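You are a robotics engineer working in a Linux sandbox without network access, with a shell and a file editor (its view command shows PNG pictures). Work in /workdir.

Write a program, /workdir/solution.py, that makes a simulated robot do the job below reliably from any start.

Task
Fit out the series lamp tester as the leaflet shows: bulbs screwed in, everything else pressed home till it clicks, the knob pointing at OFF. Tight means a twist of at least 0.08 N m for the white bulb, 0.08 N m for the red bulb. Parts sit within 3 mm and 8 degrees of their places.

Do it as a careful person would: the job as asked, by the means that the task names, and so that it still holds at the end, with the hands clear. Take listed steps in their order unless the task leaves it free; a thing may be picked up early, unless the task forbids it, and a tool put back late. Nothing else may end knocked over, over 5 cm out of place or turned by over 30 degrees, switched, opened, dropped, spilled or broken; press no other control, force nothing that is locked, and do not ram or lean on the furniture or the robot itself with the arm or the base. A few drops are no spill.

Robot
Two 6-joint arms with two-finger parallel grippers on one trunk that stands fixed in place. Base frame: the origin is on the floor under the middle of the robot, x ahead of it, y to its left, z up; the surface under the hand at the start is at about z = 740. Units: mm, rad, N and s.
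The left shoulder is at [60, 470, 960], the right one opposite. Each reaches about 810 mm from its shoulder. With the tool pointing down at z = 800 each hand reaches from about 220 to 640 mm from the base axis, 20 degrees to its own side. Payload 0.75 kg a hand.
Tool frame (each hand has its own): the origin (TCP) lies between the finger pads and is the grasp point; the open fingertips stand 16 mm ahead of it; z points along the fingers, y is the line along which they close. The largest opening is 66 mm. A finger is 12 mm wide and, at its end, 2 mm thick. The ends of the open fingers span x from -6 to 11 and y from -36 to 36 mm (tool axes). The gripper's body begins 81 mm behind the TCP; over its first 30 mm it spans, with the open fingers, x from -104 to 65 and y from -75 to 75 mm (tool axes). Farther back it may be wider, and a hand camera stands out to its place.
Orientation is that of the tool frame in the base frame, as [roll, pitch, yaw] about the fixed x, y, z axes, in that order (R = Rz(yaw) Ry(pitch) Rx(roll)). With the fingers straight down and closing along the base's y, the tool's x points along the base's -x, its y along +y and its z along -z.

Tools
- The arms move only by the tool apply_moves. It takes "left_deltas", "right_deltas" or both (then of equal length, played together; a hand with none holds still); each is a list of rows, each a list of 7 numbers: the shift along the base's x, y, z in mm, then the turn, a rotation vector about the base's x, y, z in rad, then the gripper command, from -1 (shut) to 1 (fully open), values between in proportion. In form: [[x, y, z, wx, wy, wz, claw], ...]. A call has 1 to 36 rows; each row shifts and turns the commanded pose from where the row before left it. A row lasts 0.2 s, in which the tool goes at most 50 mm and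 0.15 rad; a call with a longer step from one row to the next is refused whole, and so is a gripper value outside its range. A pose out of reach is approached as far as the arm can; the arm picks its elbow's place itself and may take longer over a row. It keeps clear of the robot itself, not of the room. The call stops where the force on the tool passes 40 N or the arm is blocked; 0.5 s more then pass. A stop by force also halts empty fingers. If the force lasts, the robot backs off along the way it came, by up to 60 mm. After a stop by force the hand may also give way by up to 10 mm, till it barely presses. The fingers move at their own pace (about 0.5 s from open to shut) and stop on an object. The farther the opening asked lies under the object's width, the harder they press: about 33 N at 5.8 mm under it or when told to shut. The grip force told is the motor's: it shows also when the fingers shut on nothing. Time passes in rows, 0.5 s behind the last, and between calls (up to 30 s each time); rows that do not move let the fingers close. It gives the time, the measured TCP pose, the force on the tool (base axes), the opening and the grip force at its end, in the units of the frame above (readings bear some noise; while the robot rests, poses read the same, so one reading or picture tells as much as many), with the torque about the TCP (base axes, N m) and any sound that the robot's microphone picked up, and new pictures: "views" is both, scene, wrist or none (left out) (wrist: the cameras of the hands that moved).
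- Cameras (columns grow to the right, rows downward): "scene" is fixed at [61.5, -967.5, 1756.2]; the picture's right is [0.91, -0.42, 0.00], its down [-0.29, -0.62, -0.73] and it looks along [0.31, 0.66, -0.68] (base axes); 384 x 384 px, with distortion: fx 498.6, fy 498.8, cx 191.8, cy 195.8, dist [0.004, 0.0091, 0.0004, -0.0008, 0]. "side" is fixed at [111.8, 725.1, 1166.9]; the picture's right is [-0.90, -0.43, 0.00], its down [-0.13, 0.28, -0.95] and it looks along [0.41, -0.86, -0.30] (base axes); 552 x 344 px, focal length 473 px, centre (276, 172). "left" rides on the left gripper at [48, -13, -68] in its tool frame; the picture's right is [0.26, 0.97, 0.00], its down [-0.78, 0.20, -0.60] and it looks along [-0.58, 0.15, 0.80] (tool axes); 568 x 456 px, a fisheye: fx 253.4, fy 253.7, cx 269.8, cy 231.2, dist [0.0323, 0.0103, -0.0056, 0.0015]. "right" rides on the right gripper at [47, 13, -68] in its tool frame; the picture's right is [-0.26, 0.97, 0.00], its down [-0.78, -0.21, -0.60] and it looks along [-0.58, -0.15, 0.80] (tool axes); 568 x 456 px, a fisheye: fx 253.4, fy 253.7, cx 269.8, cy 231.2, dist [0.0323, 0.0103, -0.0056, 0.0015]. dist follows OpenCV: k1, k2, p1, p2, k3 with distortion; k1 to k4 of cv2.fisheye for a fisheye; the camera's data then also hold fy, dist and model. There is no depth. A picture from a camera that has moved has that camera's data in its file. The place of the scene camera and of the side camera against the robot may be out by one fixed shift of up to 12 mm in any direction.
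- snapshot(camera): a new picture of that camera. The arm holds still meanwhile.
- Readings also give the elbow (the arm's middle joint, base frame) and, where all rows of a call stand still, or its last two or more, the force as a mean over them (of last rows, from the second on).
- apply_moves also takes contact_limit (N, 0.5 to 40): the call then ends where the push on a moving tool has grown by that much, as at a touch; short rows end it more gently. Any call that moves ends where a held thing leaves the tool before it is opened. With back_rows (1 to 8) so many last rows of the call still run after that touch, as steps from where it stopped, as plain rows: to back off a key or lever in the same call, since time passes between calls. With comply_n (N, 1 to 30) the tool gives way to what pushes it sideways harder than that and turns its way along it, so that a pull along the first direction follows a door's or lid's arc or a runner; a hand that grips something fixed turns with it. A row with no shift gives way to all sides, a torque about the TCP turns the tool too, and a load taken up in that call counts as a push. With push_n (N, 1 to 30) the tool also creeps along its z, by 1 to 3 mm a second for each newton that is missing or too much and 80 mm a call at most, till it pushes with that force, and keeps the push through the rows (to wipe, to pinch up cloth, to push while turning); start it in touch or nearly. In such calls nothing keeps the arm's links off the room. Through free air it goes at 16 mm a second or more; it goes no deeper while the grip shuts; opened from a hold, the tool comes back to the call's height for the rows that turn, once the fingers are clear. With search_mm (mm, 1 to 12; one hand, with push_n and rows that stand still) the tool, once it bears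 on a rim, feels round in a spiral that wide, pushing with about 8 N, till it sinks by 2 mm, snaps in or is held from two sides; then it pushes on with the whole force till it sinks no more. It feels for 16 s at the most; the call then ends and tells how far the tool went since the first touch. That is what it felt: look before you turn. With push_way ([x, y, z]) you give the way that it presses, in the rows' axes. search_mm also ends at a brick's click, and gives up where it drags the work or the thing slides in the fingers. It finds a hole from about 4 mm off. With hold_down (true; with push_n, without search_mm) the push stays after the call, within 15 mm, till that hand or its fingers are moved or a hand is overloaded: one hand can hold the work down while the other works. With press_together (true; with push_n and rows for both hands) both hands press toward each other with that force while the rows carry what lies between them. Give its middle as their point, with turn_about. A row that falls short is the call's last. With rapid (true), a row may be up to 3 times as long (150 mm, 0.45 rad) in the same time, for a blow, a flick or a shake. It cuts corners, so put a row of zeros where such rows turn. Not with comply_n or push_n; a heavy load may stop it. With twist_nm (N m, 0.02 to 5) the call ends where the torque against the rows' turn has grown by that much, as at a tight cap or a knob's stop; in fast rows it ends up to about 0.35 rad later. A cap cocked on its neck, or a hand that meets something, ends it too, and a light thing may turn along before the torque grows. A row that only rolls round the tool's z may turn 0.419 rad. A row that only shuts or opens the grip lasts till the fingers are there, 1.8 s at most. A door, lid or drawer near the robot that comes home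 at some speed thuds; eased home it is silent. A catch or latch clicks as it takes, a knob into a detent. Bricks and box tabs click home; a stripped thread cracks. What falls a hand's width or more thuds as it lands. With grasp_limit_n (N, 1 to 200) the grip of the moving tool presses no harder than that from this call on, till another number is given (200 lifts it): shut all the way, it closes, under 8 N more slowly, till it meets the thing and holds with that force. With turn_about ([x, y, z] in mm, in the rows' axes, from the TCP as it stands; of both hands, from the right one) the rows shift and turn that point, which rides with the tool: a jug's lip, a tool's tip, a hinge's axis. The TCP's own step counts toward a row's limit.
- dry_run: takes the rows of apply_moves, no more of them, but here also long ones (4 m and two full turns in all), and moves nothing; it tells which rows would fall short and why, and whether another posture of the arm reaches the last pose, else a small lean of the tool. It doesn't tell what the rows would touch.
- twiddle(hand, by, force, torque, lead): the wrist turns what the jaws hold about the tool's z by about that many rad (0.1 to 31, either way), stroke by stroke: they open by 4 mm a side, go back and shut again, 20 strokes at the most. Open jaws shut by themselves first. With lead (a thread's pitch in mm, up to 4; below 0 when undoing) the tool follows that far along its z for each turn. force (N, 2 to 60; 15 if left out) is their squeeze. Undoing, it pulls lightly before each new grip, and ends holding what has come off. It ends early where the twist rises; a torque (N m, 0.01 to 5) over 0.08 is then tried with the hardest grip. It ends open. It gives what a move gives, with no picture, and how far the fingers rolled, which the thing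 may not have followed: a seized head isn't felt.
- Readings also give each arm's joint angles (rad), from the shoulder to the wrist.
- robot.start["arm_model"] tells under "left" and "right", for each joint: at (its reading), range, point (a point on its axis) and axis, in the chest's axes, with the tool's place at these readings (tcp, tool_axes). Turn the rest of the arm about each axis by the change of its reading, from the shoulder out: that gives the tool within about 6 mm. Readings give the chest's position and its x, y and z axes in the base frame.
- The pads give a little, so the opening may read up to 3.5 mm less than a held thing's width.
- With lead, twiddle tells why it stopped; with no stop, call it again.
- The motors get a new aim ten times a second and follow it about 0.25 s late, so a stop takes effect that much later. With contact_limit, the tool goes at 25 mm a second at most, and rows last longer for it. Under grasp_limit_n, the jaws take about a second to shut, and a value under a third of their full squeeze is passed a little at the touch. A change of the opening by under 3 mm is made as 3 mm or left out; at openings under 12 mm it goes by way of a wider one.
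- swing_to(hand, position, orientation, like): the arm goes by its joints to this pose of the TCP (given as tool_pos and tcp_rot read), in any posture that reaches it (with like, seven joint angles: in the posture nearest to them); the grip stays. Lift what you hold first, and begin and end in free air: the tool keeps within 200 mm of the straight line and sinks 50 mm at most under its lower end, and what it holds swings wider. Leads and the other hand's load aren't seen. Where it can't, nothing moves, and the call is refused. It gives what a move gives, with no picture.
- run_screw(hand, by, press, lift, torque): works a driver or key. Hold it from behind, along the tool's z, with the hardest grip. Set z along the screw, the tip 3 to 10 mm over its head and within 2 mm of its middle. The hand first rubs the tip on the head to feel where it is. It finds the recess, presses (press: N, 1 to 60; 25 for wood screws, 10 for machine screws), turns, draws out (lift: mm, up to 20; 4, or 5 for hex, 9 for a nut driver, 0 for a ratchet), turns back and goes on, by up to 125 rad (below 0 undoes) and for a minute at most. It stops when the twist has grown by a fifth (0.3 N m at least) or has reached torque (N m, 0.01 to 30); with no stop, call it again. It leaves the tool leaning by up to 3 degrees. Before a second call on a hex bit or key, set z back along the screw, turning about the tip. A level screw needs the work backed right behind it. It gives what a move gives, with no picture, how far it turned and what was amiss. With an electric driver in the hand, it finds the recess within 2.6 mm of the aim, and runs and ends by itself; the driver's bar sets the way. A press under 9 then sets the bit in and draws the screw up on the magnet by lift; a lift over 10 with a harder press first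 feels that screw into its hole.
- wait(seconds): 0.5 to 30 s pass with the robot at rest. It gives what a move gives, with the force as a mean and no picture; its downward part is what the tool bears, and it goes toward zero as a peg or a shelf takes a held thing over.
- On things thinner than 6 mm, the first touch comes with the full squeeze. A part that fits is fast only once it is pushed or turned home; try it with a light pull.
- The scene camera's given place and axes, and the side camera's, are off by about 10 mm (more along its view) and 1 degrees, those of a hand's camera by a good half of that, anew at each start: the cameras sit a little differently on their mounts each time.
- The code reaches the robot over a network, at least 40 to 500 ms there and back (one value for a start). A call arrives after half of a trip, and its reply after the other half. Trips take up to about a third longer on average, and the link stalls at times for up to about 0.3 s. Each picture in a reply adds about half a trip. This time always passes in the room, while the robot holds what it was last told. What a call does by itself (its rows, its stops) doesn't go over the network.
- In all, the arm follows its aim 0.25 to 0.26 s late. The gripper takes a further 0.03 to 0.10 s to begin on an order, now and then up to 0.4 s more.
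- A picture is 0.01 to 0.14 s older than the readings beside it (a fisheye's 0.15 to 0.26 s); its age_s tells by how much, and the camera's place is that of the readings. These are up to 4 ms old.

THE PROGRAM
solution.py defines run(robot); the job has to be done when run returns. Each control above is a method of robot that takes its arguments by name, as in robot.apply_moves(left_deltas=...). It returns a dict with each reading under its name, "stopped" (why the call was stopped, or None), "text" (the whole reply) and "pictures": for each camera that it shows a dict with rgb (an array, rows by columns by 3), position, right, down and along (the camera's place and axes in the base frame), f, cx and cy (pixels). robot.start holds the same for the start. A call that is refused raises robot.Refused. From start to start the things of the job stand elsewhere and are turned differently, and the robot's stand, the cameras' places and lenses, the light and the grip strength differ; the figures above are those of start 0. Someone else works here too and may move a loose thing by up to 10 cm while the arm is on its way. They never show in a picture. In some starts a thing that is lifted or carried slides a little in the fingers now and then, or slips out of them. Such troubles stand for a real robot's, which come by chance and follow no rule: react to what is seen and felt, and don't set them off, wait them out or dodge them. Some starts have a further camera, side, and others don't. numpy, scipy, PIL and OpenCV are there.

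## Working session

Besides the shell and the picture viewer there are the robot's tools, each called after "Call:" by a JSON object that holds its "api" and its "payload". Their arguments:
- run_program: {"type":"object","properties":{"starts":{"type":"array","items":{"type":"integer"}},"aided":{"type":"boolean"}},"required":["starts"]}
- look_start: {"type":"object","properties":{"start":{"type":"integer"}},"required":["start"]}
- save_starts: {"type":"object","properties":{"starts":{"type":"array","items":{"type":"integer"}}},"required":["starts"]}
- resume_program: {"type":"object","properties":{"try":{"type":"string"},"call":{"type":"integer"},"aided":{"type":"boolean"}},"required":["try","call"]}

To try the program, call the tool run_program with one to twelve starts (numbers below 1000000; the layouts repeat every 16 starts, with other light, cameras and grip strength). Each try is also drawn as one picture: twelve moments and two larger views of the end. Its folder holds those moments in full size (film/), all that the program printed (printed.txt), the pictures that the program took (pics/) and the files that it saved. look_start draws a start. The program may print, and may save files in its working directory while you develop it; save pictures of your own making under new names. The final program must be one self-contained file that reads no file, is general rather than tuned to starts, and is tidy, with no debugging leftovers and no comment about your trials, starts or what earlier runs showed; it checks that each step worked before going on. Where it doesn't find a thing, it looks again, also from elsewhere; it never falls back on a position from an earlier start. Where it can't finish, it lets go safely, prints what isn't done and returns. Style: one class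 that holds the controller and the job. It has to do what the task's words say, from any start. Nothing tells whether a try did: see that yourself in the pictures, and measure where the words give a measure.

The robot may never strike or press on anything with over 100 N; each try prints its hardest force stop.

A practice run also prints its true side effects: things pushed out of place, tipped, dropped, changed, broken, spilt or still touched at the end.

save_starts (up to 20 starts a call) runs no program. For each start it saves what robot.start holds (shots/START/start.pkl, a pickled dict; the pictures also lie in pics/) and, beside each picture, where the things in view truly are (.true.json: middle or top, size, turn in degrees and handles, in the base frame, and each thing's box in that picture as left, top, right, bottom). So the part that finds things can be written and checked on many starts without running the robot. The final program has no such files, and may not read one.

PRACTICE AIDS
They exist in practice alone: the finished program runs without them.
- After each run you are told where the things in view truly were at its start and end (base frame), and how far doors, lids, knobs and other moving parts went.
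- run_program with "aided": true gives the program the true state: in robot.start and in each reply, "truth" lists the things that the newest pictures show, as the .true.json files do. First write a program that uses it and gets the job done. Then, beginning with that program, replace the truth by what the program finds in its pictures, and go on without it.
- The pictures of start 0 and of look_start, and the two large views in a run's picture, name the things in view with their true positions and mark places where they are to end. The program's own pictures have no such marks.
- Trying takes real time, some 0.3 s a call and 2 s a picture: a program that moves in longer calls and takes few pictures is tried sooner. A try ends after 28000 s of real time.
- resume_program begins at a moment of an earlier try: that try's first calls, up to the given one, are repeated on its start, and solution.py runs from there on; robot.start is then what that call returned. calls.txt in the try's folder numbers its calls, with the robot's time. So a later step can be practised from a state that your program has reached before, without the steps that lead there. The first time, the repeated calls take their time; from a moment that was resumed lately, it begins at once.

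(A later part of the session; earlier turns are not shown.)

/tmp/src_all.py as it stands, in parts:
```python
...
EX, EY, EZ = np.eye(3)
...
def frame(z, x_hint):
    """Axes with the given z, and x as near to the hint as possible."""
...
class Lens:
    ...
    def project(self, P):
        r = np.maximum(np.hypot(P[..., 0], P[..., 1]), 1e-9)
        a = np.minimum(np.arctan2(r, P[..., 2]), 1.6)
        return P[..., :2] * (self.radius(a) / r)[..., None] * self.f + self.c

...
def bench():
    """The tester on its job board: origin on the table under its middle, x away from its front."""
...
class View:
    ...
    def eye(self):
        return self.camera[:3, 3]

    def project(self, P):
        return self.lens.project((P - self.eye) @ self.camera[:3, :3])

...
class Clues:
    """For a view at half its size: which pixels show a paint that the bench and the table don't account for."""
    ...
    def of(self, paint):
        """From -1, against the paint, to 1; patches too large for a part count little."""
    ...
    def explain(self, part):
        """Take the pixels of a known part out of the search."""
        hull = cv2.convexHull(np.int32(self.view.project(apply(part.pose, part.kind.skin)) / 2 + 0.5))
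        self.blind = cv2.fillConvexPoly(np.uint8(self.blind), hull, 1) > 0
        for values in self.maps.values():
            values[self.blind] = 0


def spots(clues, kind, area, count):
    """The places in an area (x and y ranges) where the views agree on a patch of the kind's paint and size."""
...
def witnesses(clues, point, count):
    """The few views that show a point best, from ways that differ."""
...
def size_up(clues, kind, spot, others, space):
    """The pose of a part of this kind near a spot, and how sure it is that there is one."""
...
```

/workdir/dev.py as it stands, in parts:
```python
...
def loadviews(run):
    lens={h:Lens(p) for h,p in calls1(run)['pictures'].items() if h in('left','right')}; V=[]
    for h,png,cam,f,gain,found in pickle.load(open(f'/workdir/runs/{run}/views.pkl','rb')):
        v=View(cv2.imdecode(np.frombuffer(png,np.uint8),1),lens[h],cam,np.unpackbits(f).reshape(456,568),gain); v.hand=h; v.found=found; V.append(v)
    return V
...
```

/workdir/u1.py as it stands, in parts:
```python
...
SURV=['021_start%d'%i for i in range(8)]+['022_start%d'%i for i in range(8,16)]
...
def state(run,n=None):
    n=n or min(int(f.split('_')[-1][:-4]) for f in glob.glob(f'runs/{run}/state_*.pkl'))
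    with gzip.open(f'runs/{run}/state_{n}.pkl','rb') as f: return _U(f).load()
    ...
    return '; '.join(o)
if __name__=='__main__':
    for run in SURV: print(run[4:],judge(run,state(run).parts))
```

```bash
cd /workdir && cat > u2.py <<'EOF'
from u1 import *
def crop(v,c,r,n=150):
    d=c-v.eye; R=frame(d,np.cross(d,EZ)); a=np.linspace(-r,r,n); X,Y=np.meshgrid(a,a)
    uv=v.project(c+X[...,None]*R[:,0]+Y[...,None]*R[:,1]).astype(np.float32)
    im=cv2.remap(np.float32(v.image/64),uv,None,cv2.INTER_CUBIC)
    return (255*(np.clip(im,0,255)/255)**0.7).astype(np.uint8)[...,::-1],uv
B=bench(); SC=[(B,np.eye(4))]
def show_case(run,c,paint,n=4,r=45,C=None):
    C=C or [Clues(v,B) for v in loadviews(run)]; ims=[]
    W=witnesses(C,np.array(c,float),n)
    for w in W:
        im,uv=crop(w.view,np.array(c,float),r); m=cv2.remap(w.of(paint),uv/2,None,cv2.INTER_LINEAR)
        ims+=[im,np.uint8(np.repeat((m[...,None]+1)*127,3,2))]
    return ims+[np.zeros((150,150,3),np.uint8)]*(2*n-len(ims))
if __name__=='__main__':
    ims=[]
    for s,c,p in ((3,(71,-331,15),BAKELITE),(3,(-103,-372,14),BAKELITE),(4,(81,-307,28),BAKELITE),(5,(-115,-334,20),CHINA),(8,(-135,-324,15),BAKELITE),(10,(-100,-225,30),BAKELITE),(11,(95,-331,15),BAKELITE),(12,(125,-367,9),BAKELITE)):
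        ims+=show_case(SURV[s],c,p)
    mon(ims,'v/a.png',8,1)
EOF
python3 u2.py
```

```text
(no output)
```

View /workdir/v/a.png

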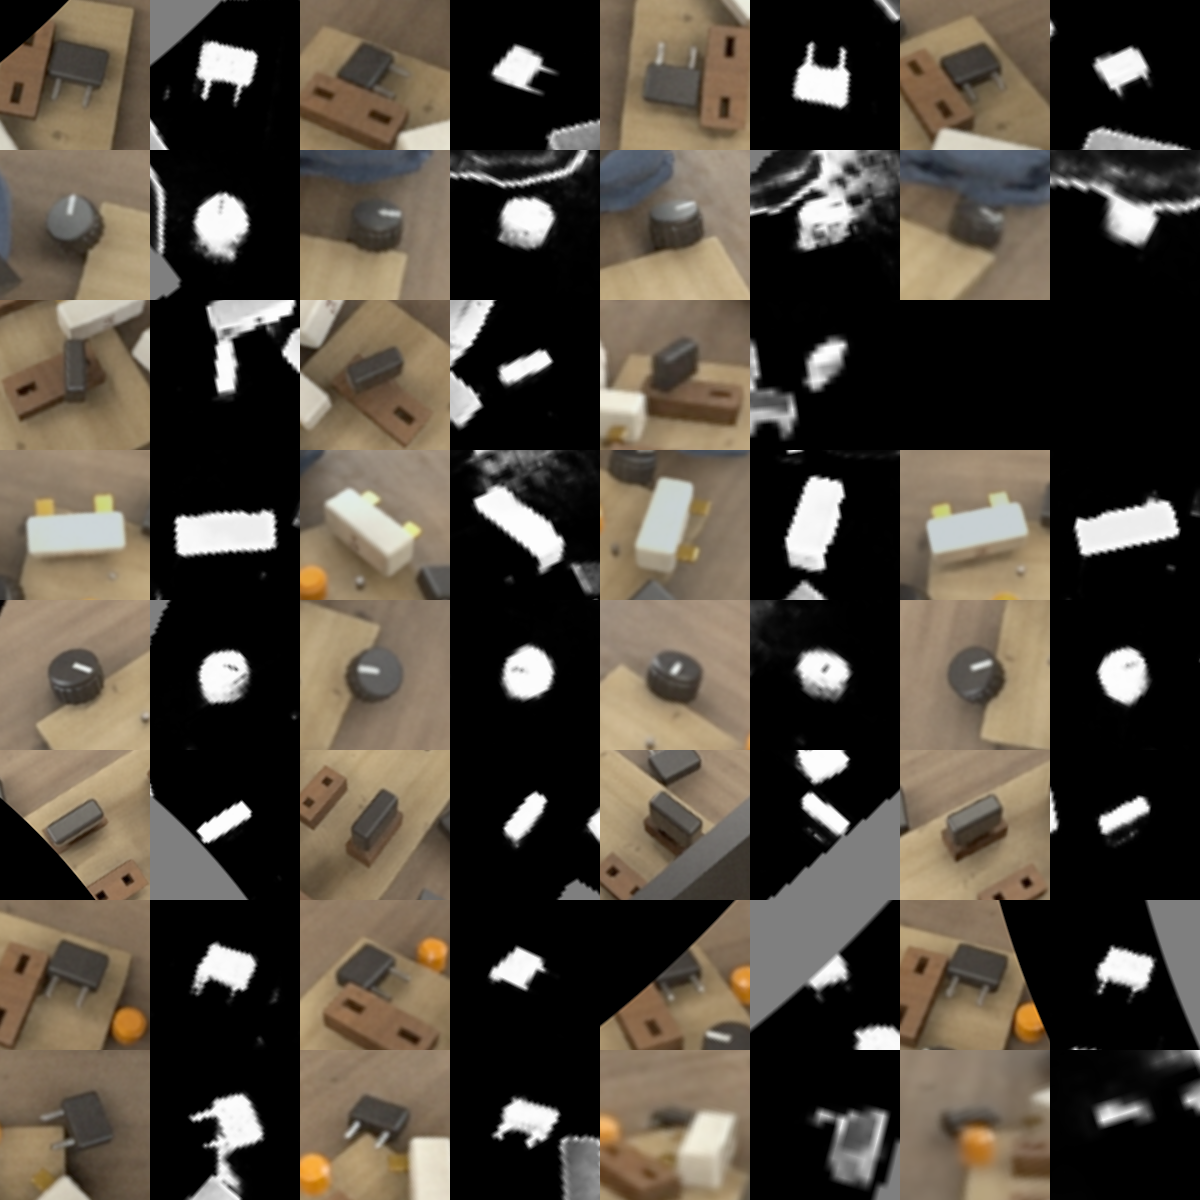

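```bash
cd /workdir && cat > u3.py <<'EOF'
from u2 import *
for s,c,k in ((3,(71,-331,15),'link'),(3,(-103,-372,14),'knob'),(4,(81,-307,28),'link'),(5,(-115,-334,20),'fuse'),(8,(-135,-324,15),'knob'),(10,(-100,-225,30),'link'),(11,(95,-331,15),'link'),(12,(125,-367,9),'link')):
    job=state(SURV[s]); C=[Clues(v,B) for v in loadviews(SURV[s])]; kind=K[k]; c=np.array(c,float)
    for p in job.parts:
        if p.kind.paint not in (BAKELITE,kind.paint):
            for cl in C: cl.explain(p)
    S=spots(C,kind,((-300,260),(-520,520)),60); d=np.linalg.norm(S[:,:2]-c[:2],axis=1); i=d.argmin()
    T,sure=size_up(C,kind,S[i],SC,job.fixed)
    print(s,k,'rank',i,'of',len(S),'d',S[i]-c,'sure %.2f'%sure,None if T is None else (mid(kind,T)-c).round(), 'before:',S[:i].astype(int).tolist()[:12])
EOF
python3 u3.py
```

```text
3 link rank 3 of 45 d [ 5.   -5.    0.35] sure 0.16 [14. -2. -1.] before: [[-124, -264, 15], [-104, -372, 19], [144, -300, 6]]
3 knob rank 3 of 60 d [-1.   0.   7.9] sure 0.15 [-0. -1. -2.] before: [[-124, -264, 17], [76, -336, 17], [144, -300, 8]]
4 link rank 4 of 44 d [-1.   -1.   15.35] sure 0.00 None before: [[-124, -300, 15], [-12, -352, 28], [-76, -376, 19], [8, 316, 28]]
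5 fuse rank 2 of 21 d [ 7.  -2.  12.9] sure 0.28 [ 6.  2. -6.] before: [[84, -356, 32], [76, 224, 47]]
8 knob rank 1 of 60 d [-1.   0.   6.9] sure 0.20 [ 1. -0.  0.] before: [[-48, -356, 17]]
10 link rank 2 of 35 d [ 0.    1.   13.35] sure 0.11 [ 0.  0. -1.] before: [[-144, -268, 6], [-24, -308, 15]]
11 link rank 3 of 42 d [ 5.   -1.    0.35] sure 0.09 [13. -0. -0.] before: [[-108, -352, 15], [24, -336, 15], [-116, -272, 15]]
12 link rank 3 of 33 d [ 3.   -9.   -2.65] sure 0.09 [ 1. -1. -0.] before: [[-120, -268, 15], [20, -260, 15], [-24, -308, 15]]
```

```bash
cd /workdir; ls; wc -l src/*.py
```

```text
__pycache__
build.sh
dev.py
exp10.py
exp11.py
exp12.py
exp13.py
exp2.py
exp3.py
exp4.py
exp5.py
exp6.py
exp7.py
exp8.py
exp9.py
explore_lib.py
fitbench.py
fitfinger.py
fitpaints.py
fitparts.py
full.py
lg.sh
mon.py
pics
runs
sfm.py
shots
solution.py
src
src_bak5
start0
surv.py
survey.py
t1.py
t10.py
t11.py
t12.py
t13.py
t14.py
t15.py
t16.py
t17.py
t18.py
t19.py
t2.py
t20.py
t21.py
t22.py
t23.py
t24.py
t25.py
t26.py
t27.py
t28.py
t29.py
t3.py
t30.py
t31.py
t32.py
t33.py
t34.py
t35.py
t4.py
t5.py
t6.py
t7.py
t8.py
t9.py
tap.py
u1.py
u2.py
u3.py
v
   151 src/a_kin.py
    33 src/b_cam.py
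   193 src/c_shapes.py
   122 src/d_world.py
    63 src/e_hand.py
   241 src/f_vision.py
   238 src/g_find.py
    90 src/h_space.py
    81 src/i_arm.py
    81 src/j_plan.py
   230 src/m_job.py
   135 src/n_know.py
   158 src/o_take.py
   236 src/p_fit.py
  2052 total
```

```bash
cd /workdir; cat src/g_find.py
```

```text
# ---------------------------------------------------------------- finding the parts

GROUND = (TABLE, MAT, BOARD, WOOD)


def floor_height(x, y):
    """The height of the table, the job board or the tester's plate."""
    return np.where((np.abs(x) < 105) & (np.abs(y) < 165), PLATE, BOARD_TOP * ((np.abs(x) < 125) & (np.abs(y) < 360)))


class Part:
    """A part where it was last seen or left; `socket` is its place once it is fitted."""

    def __init__(self, kind, T):
        self.kind, self.socket = kind, None
        self.put(T)

    def put(self, T):
        self.pose, self.middle, self.thing, self.patches = T, T[:3, 3], (self.kind.solid, T), None


class Clues:
    """For a view at half its size: which pixels show a paint that the bench and the table don't account for."""

    def __init__(self, view, bench):
        self.view, self.tone = view, tones(view.image[::2, ::2] / np.float32(64))
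        down = -view.rays(view.lens.pixels[::2, ::2])[..., 2]
        self.footprint = np.float32((2 * (view.eye[2] - 20) / view.lens.f[0] / np.maximum(down, 0.05)) ** 2)
        self.blind, self.maps = view.hidden[::2, ::2] | (down < 0.2), {}
        depth, _, _, paint = view.cast([(bench, np.eye(4))], view.lens.pixels[::4, ::4].reshape(-1, 2))
        size = view.hidden[::4, ::4].shape
        self.depth, paint = np.float32(depth.reshape(size).clip(0, 5000)), paint.reshape(size).repeat(2, 0).repeat(2, 1)
        self.ground = np.max([density(self.tone, p) for p in GROUND], 0)
        plain = np.uint8(((self.ground > 1.5) | (paint >= 0)) & ~self.blind)
        patches = cv2.connectedComponents(cv2.morphologyEx(plain, cv2.MORPH_OPEN, np.ones((3, 3), np.uint8)))[1]
        near_bench = np.bincount(patches.ravel(), paint.ravel() >= 0) > 20
        self.plain = np.float32(np.where(patches > 0, (near_bench | (np.bincount(patches.ravel()) > 2500))[patches], -1))
        for p in set(np.unique(paint)) - {-1, *GROUND}:
            near = cv2.dilate(np.uint8(paint == p), np.ones((5, 5), np.uint8)) > 0
            self.ground[near] = np.maximum(self.ground[near], 2 * density(self.tone[near], p))

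    def of(self, paint):
        """From -1, against the paint, to 1; patches too large for a part count little."""
        if paint not in self.maps:
            own = density(self.tone, paint)
            values = np.float32((own - self.ground - 0.1) / (own + self.ground + 0.1) * ~self.blind)
            patches = cv2.connectedComponents(cv2.erode(np.uint8(values > 0), np.ones((3, 3), np.uint8)))[1]
            large = np.bincount(patches.ravel(), self.footprint.ravel()) > 4500
            large = cv2.dilate(np.uint8(large[patches] & (patches > 0)), np.ones((5, 5), np.uint8)) > 0
            self.maps[paint] = np.minimum(values, np.where(large, np.float32(0.3), np.float32(1)))
        return self.maps[paint]

    def shows(self, P, slack):
        uv = self.view.project(P)
        return self.view.sees(uv) & (sample(self.depth, uv / 4) > np.linalg.norm(P - self.view.eye, axis=-1) - slack)

    def explain(self, part):
        """Take the pixels of a known part out of the search."""
        hull = cv2.convexHull(np.int32(self.view.project(apply(part.pose, part.kind.skin)) / 2 + 0.5))
        self.blind = cv2.fillConvexPoly(np.uint8(self.blind), hull, 1) > 0
        for values in self.maps.values():
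            values[self.blind] = 0


def spots(clues, kind, area, count):
    """The places in an area (x and y ranges) where the views agree on a patch of the kind's paint and size."""
    cell = 4.0
    x, y = np.meshgrid(np.arange(*area[0], cell), np.arange(*area[1], cell), indexing="ij")
    radius, thin = kind.size / cell, -kind.solid.pieces[0].distance(np.zeros(3))
    layers = np.stack([np.stack([x, y, floor_height(x, y) + thin + lift], -1) for lift in (0, 13, 28)]).astype(np.float32)
    total, weight = np.zeros((2,) + layers.shape[:3], np.float32)
    for clue in clues:
        w = clue.shows(layers, 8) * (250 / np.linalg.norm(layers - clue.view.eye, axis=-1)) ** 2
        total += w * sample(clue.of(kind.paint), clue.view.project(layers) / 2)
        weight += w
    votes = np.maximum(total / (weight + 0.3) + 0.5, 0)
    score = ndimage.gaussian_filter(votes, (0, 0.3 * radius, 0.3 * radius)) - ndimage.gaussian_filter(votes, (0, 1.1 * radius, 1.1 * radius))
    best = score.max(0)
    i, j = np.nonzero((best == ndimage.maximum_filter(best, int(1.3 * radius) | 1)) & (best > 0.12))
    order = np.argsort(-best[i, j])[:count]
    return layers[score.argmax(0)[i, j], i, j][order].astype(float)


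def witnesses(clues, point, count):
    """The few views that show a point best, from ways that differ."""
    clues = [clue for clue in clues if clue.shows(point + 8 * np.r_[np.eye(3), -np.eye(3)], 25).sum() >= 5]
    chosen = []
    while clues and len(chosen) < count:
        def cost(clue):
            way = clue.view.eye - point
            apart = min([angle_between(way, other.view.eye - point) for other in chosen] + [0.6])
            return np.linalg.norm(way) / (0.4 + apart)
        chosen.append(min(clues, key=cost))
        clues.remove(chosen[-1])
    return chosen


class Silhouettes:
    """The patches of a kind's paints about a spot, cut from several views for a pinhole camera that faces the spot."""

    HALF = 80

    def __init__(self, clues, kind, spot):
        self.kind, self.cuts = kind, []
        a, b = np.meshgrid(*[np.arange(-self.HALF, self.HALF + 1.0)] * 2)
        for clue in clues:
            facing = pose(frame(spot - clue.view.eye, EX), clue.view.eye)
            f = np.linalg.norm(spot - clue.view.eye)
            uv = clue.view.project(apply(facing, np.stack([a, b, np.full_like(a, f)], -1))) / 2
            matrix = np.array([[f, 0, self.HALF], [0, f, self.HALF], [0, 0, 1]]) @ inv(facing)[:3]
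            self.cuts.append((clue.view.eye, np.float32(matrix), {paint: sample(clue.of(paint), uv) for paint in set(kind.dot_paints)}))

    def cover(self, poses):
        """For each pose: the share of the part's silhouettes that shows its paints, less the share that doesn't."""
        kind, poses, total = self.kind, np.float32(poses), 0
        for eye, matrix, maps in self.cuts:
            way = np.einsum("ni,nij->nj", np.float32(unit(eye - poses[:, :3, 3])), poses[:, :3, :3])
            rows = (matrix @ poses).transpose(1, 0, 2).reshape(-1, 4)
            for paint, values in maps.items():
                own = kind.dot_paints == paint
                u, v, w = (rows @ kind.dots[own].T).reshape(3, len(poses), -1)
                facing = np.maximum(way @ kind.normals[own].T, 0)
                total = total + (cv2.remap(values, u / w, v / w, cv2.INTER_LINEAR) * facing).sum(1)
        return 4 * total / len(self.cuts) / len(kind.dots)

    def search(self, spot, space):
        """For each side that the part may have uppermost: the pose about the spot that covers the patches best."""
        random, sides = np.random.default_rng(1), len(self.kind.rests)
        turns = Rotation.from_rotvec(random.normal(size=(sides * 200, 3)) * 0.2).as_matrix().reshape(sides, 200, 3, 3)
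        turns = turns @ rot_z(around(200)) @ self.kind.rests[:, None]
        poses = pose(turns, spot + random.normal(size=(sides, 200, 3)) * 2 - turns @ self.kind.dots[:, :3].mean(0))
        for count, spread in zip(np.geomspace(12, 1.1, 14).astype(int), np.geomspace(1.0, 0.1, 14)):
            flat = poses.reshape(-1, 4, 4)
            scores = (self.cover(flat) - unrest(self.kind, flat, space)).reshape(poses.shape[:-2])
            if poses.ndim == 5:
                poses, scores = np.take_along_axis(poses, scores.argmax(2)[..., None, None, None], 2)[:, :, 0], scores.max(2)
            best = np.take_along_axis(poses, np.argsort(-scores, 1)[:, :count, None, None], 1)[:, :, None]
            steps = random.normal(size=(sides, count, 60 // count + 5, 6)) * spread
            steps[..., 0, :], steps[..., 1::3, :3], steps[..., 2::3, 3:] = 0, 0, 0
            turns = Rotation.from_rotvec(0.25 * steps[..., 3:].reshape(-1, 3)).as_matrix().reshape(sides, count, -1, 3, 3)
            poses = pose(turns @ best[..., :3, :3], best[..., :3, 3] + 3.5 * steps[..., :3])
        order = np.argsort(-scores.max(1))
        return best[order, 0, 0], scores.max(1)[order]


def unrest(kind, poses, space):
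    """How unlikely these poses are for a part at rest: sunk into something, afloat or askew."""
    gap = space.clearance(poses, kind.dots[::2, :3])
    x, y, z = np.abs(poses[:, 2, :3]).T
    level = np.maximum(z, np.hypot(x, y) if kind.round else np.maximum(x, y))
    return 0.04 * np.maximum(-gap - 1.5, 0) + 0.02 * np.clip(gap - 2.5, 0, 5) + 0.15 * np.arccos(np.minimum(level, 1))


def fine_pose(views, kind, T, others, reaches=(6, 4, 3), prior=weights(5, 0.2)):
    """Lay the part's outline on the edges in the views; also gives the share of it that was found."""
    guess = T
    for reach in reaches:
        edges = [view.edges([(kind.solid, T)] + others, reach, 2.0) for view in views]
        x, _, found = align(edges, T[:3, 3], prior, difference(guess, T), np.geomspace(reach / 2.5, max(reach / 8, 0.6), 6))
        T = nudged(T, x)
    return T, found


def resemblance(views, kind, poses, others):
    """For each pose: how well the part, drawn there, accounts for the pixels that it would cover, from -1 to 1."""
    total, area = np.zeros((2, len(poses)))
    a, b = combinations(*[np.linspace(-kind.size, kind.size, 50)] * 2)
    for view in views:
        middle = poses[0, :3, 3]
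        uv = view.project(middle + np.c_[a, b, 0 * a] @ frame(middle - view.eye, EX).T)
        uv = uv[view.sees(uv)]
        tone = tones(view.colours(uv))
        behind, _, _, paint = view.cast(others, uv)
        ground = np.max([density(tone, p) for p in GROUND] + [density(tone, paint) * (paint >= 0)], 0) + 0.1
        for k, T in enumerate(poses):
            depth, _, _, paint = view.cast([(kind.solid, T)], uv)
            on = (depth < behind + 3) & (paint >= 0)
            own = density(tone[on], paint[on])
            total[k] += ((own - ground[on]) / (own + ground[on])).sum()
            area[k] += on.sum()
    return total / (area.mean() + 20)


def marking(views, kind, poses):
    """For each pose: by how much the part's mark shows where it then would."""
    light, dark, least = kind.mark
    total = np.zeros(len(poses))
    for view in views:
        facing = (poses[:, :3, 2] * unit(view.eye - poses[:, :3, 3])).sum(1) * np.sign(light[0, 2])
        uv = [view.project(apply(poses, points)) for points in (light, dark)]
        seen = view.sees(uv[0]).all(1) & view.sees(uv[1]).all(1)
        a, b = (np.median(tones(view.colours(points))[..., 2], 1) for points in uv)
        total += seen * np.maximum(facing - 0.15, 0) * (a - b - least)
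    return total


def true_twin(views, kind, T, others):
    """The pose turned the way round that the part lies."""
    poses = T @ kind.twins
    return poses[(marking(views, kind, poses) if kind.mark else resemblance(views, kind, poses, others)).argmax()]


def size_up(clues, kind, spot, others, space):
    """The pose of a part of this kind near a spot, and how sure it is that there is one."""
    clues = witnesses(clues, spot, 4)
    if len(clues) < 2:
        return None, 0.0
    views = [clue.view for clue in clues]
    poses, scores = Silhouettes(clues, kind, spot).search(spot, space)
    guesses = [(T, True) for T in poses[scores > max(0.1, scores[0] - 0.15)][:4]]
    best = None, 0.0
    for T, loose in guesses + [(T, False) for T in kind.holders + kind.sockets if np.linalg.norm(T[:2, 3] - spot[:2]) < 20]:
        T, _ = fine_pose(views, kind, T, others, (5,))
        T, found = fine_pose(views, kind, true_twin(views, kind, T, others), others, (4, 3))
        sure = found * (resemblance(views, kind, T[None], others) - loose * unrest(kind, T[None], space))[0]
        sure *= max(0, *(sample(clue.of(kind.paint), clue.view.project(apply(T, kind.dots[:, :3] / 2)) / 2).max() for clue in clues))
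        best = max(best, (T, max(sure, 0)), key=lambda entry: entry[1])
    return best


def find_parts(clues, wanted, area, others, space):
    """The parts of the `wanted` kinds (a list, with repeats) that the views show in an area."""
    parts, names = [], [kind.name for kind in wanted]
    for paint in (GREEN, BLUE, YELLOW, RED, ORANGE, CHINA, BAKELITE):
        sightings = []
        for kind in {kind.name: kind for kind in wanted if kind.paint == paint}.values():
            for spot in spots(clues, kind, area, 6 + 2 * names.count(kind.name)):
                sightings.append((*size_up(clues, kind, spot, others, space), kind))
        for T, sure, kind in sorted(sightings, key=lambda entry: -entry[1]):
            apart = all(part.kind.solid.distance(apply(inv(part.pose), apply(T, kind.skin))).min() > -4 for part in parts) if sure else False
            if sure > 0.04 and apart and kind.name in names:
                names.remove(kind.name)
                parts.append(Part(kind, T))
                for clue in clues:
                    clue.explain(parts[-1])
    return parts
```

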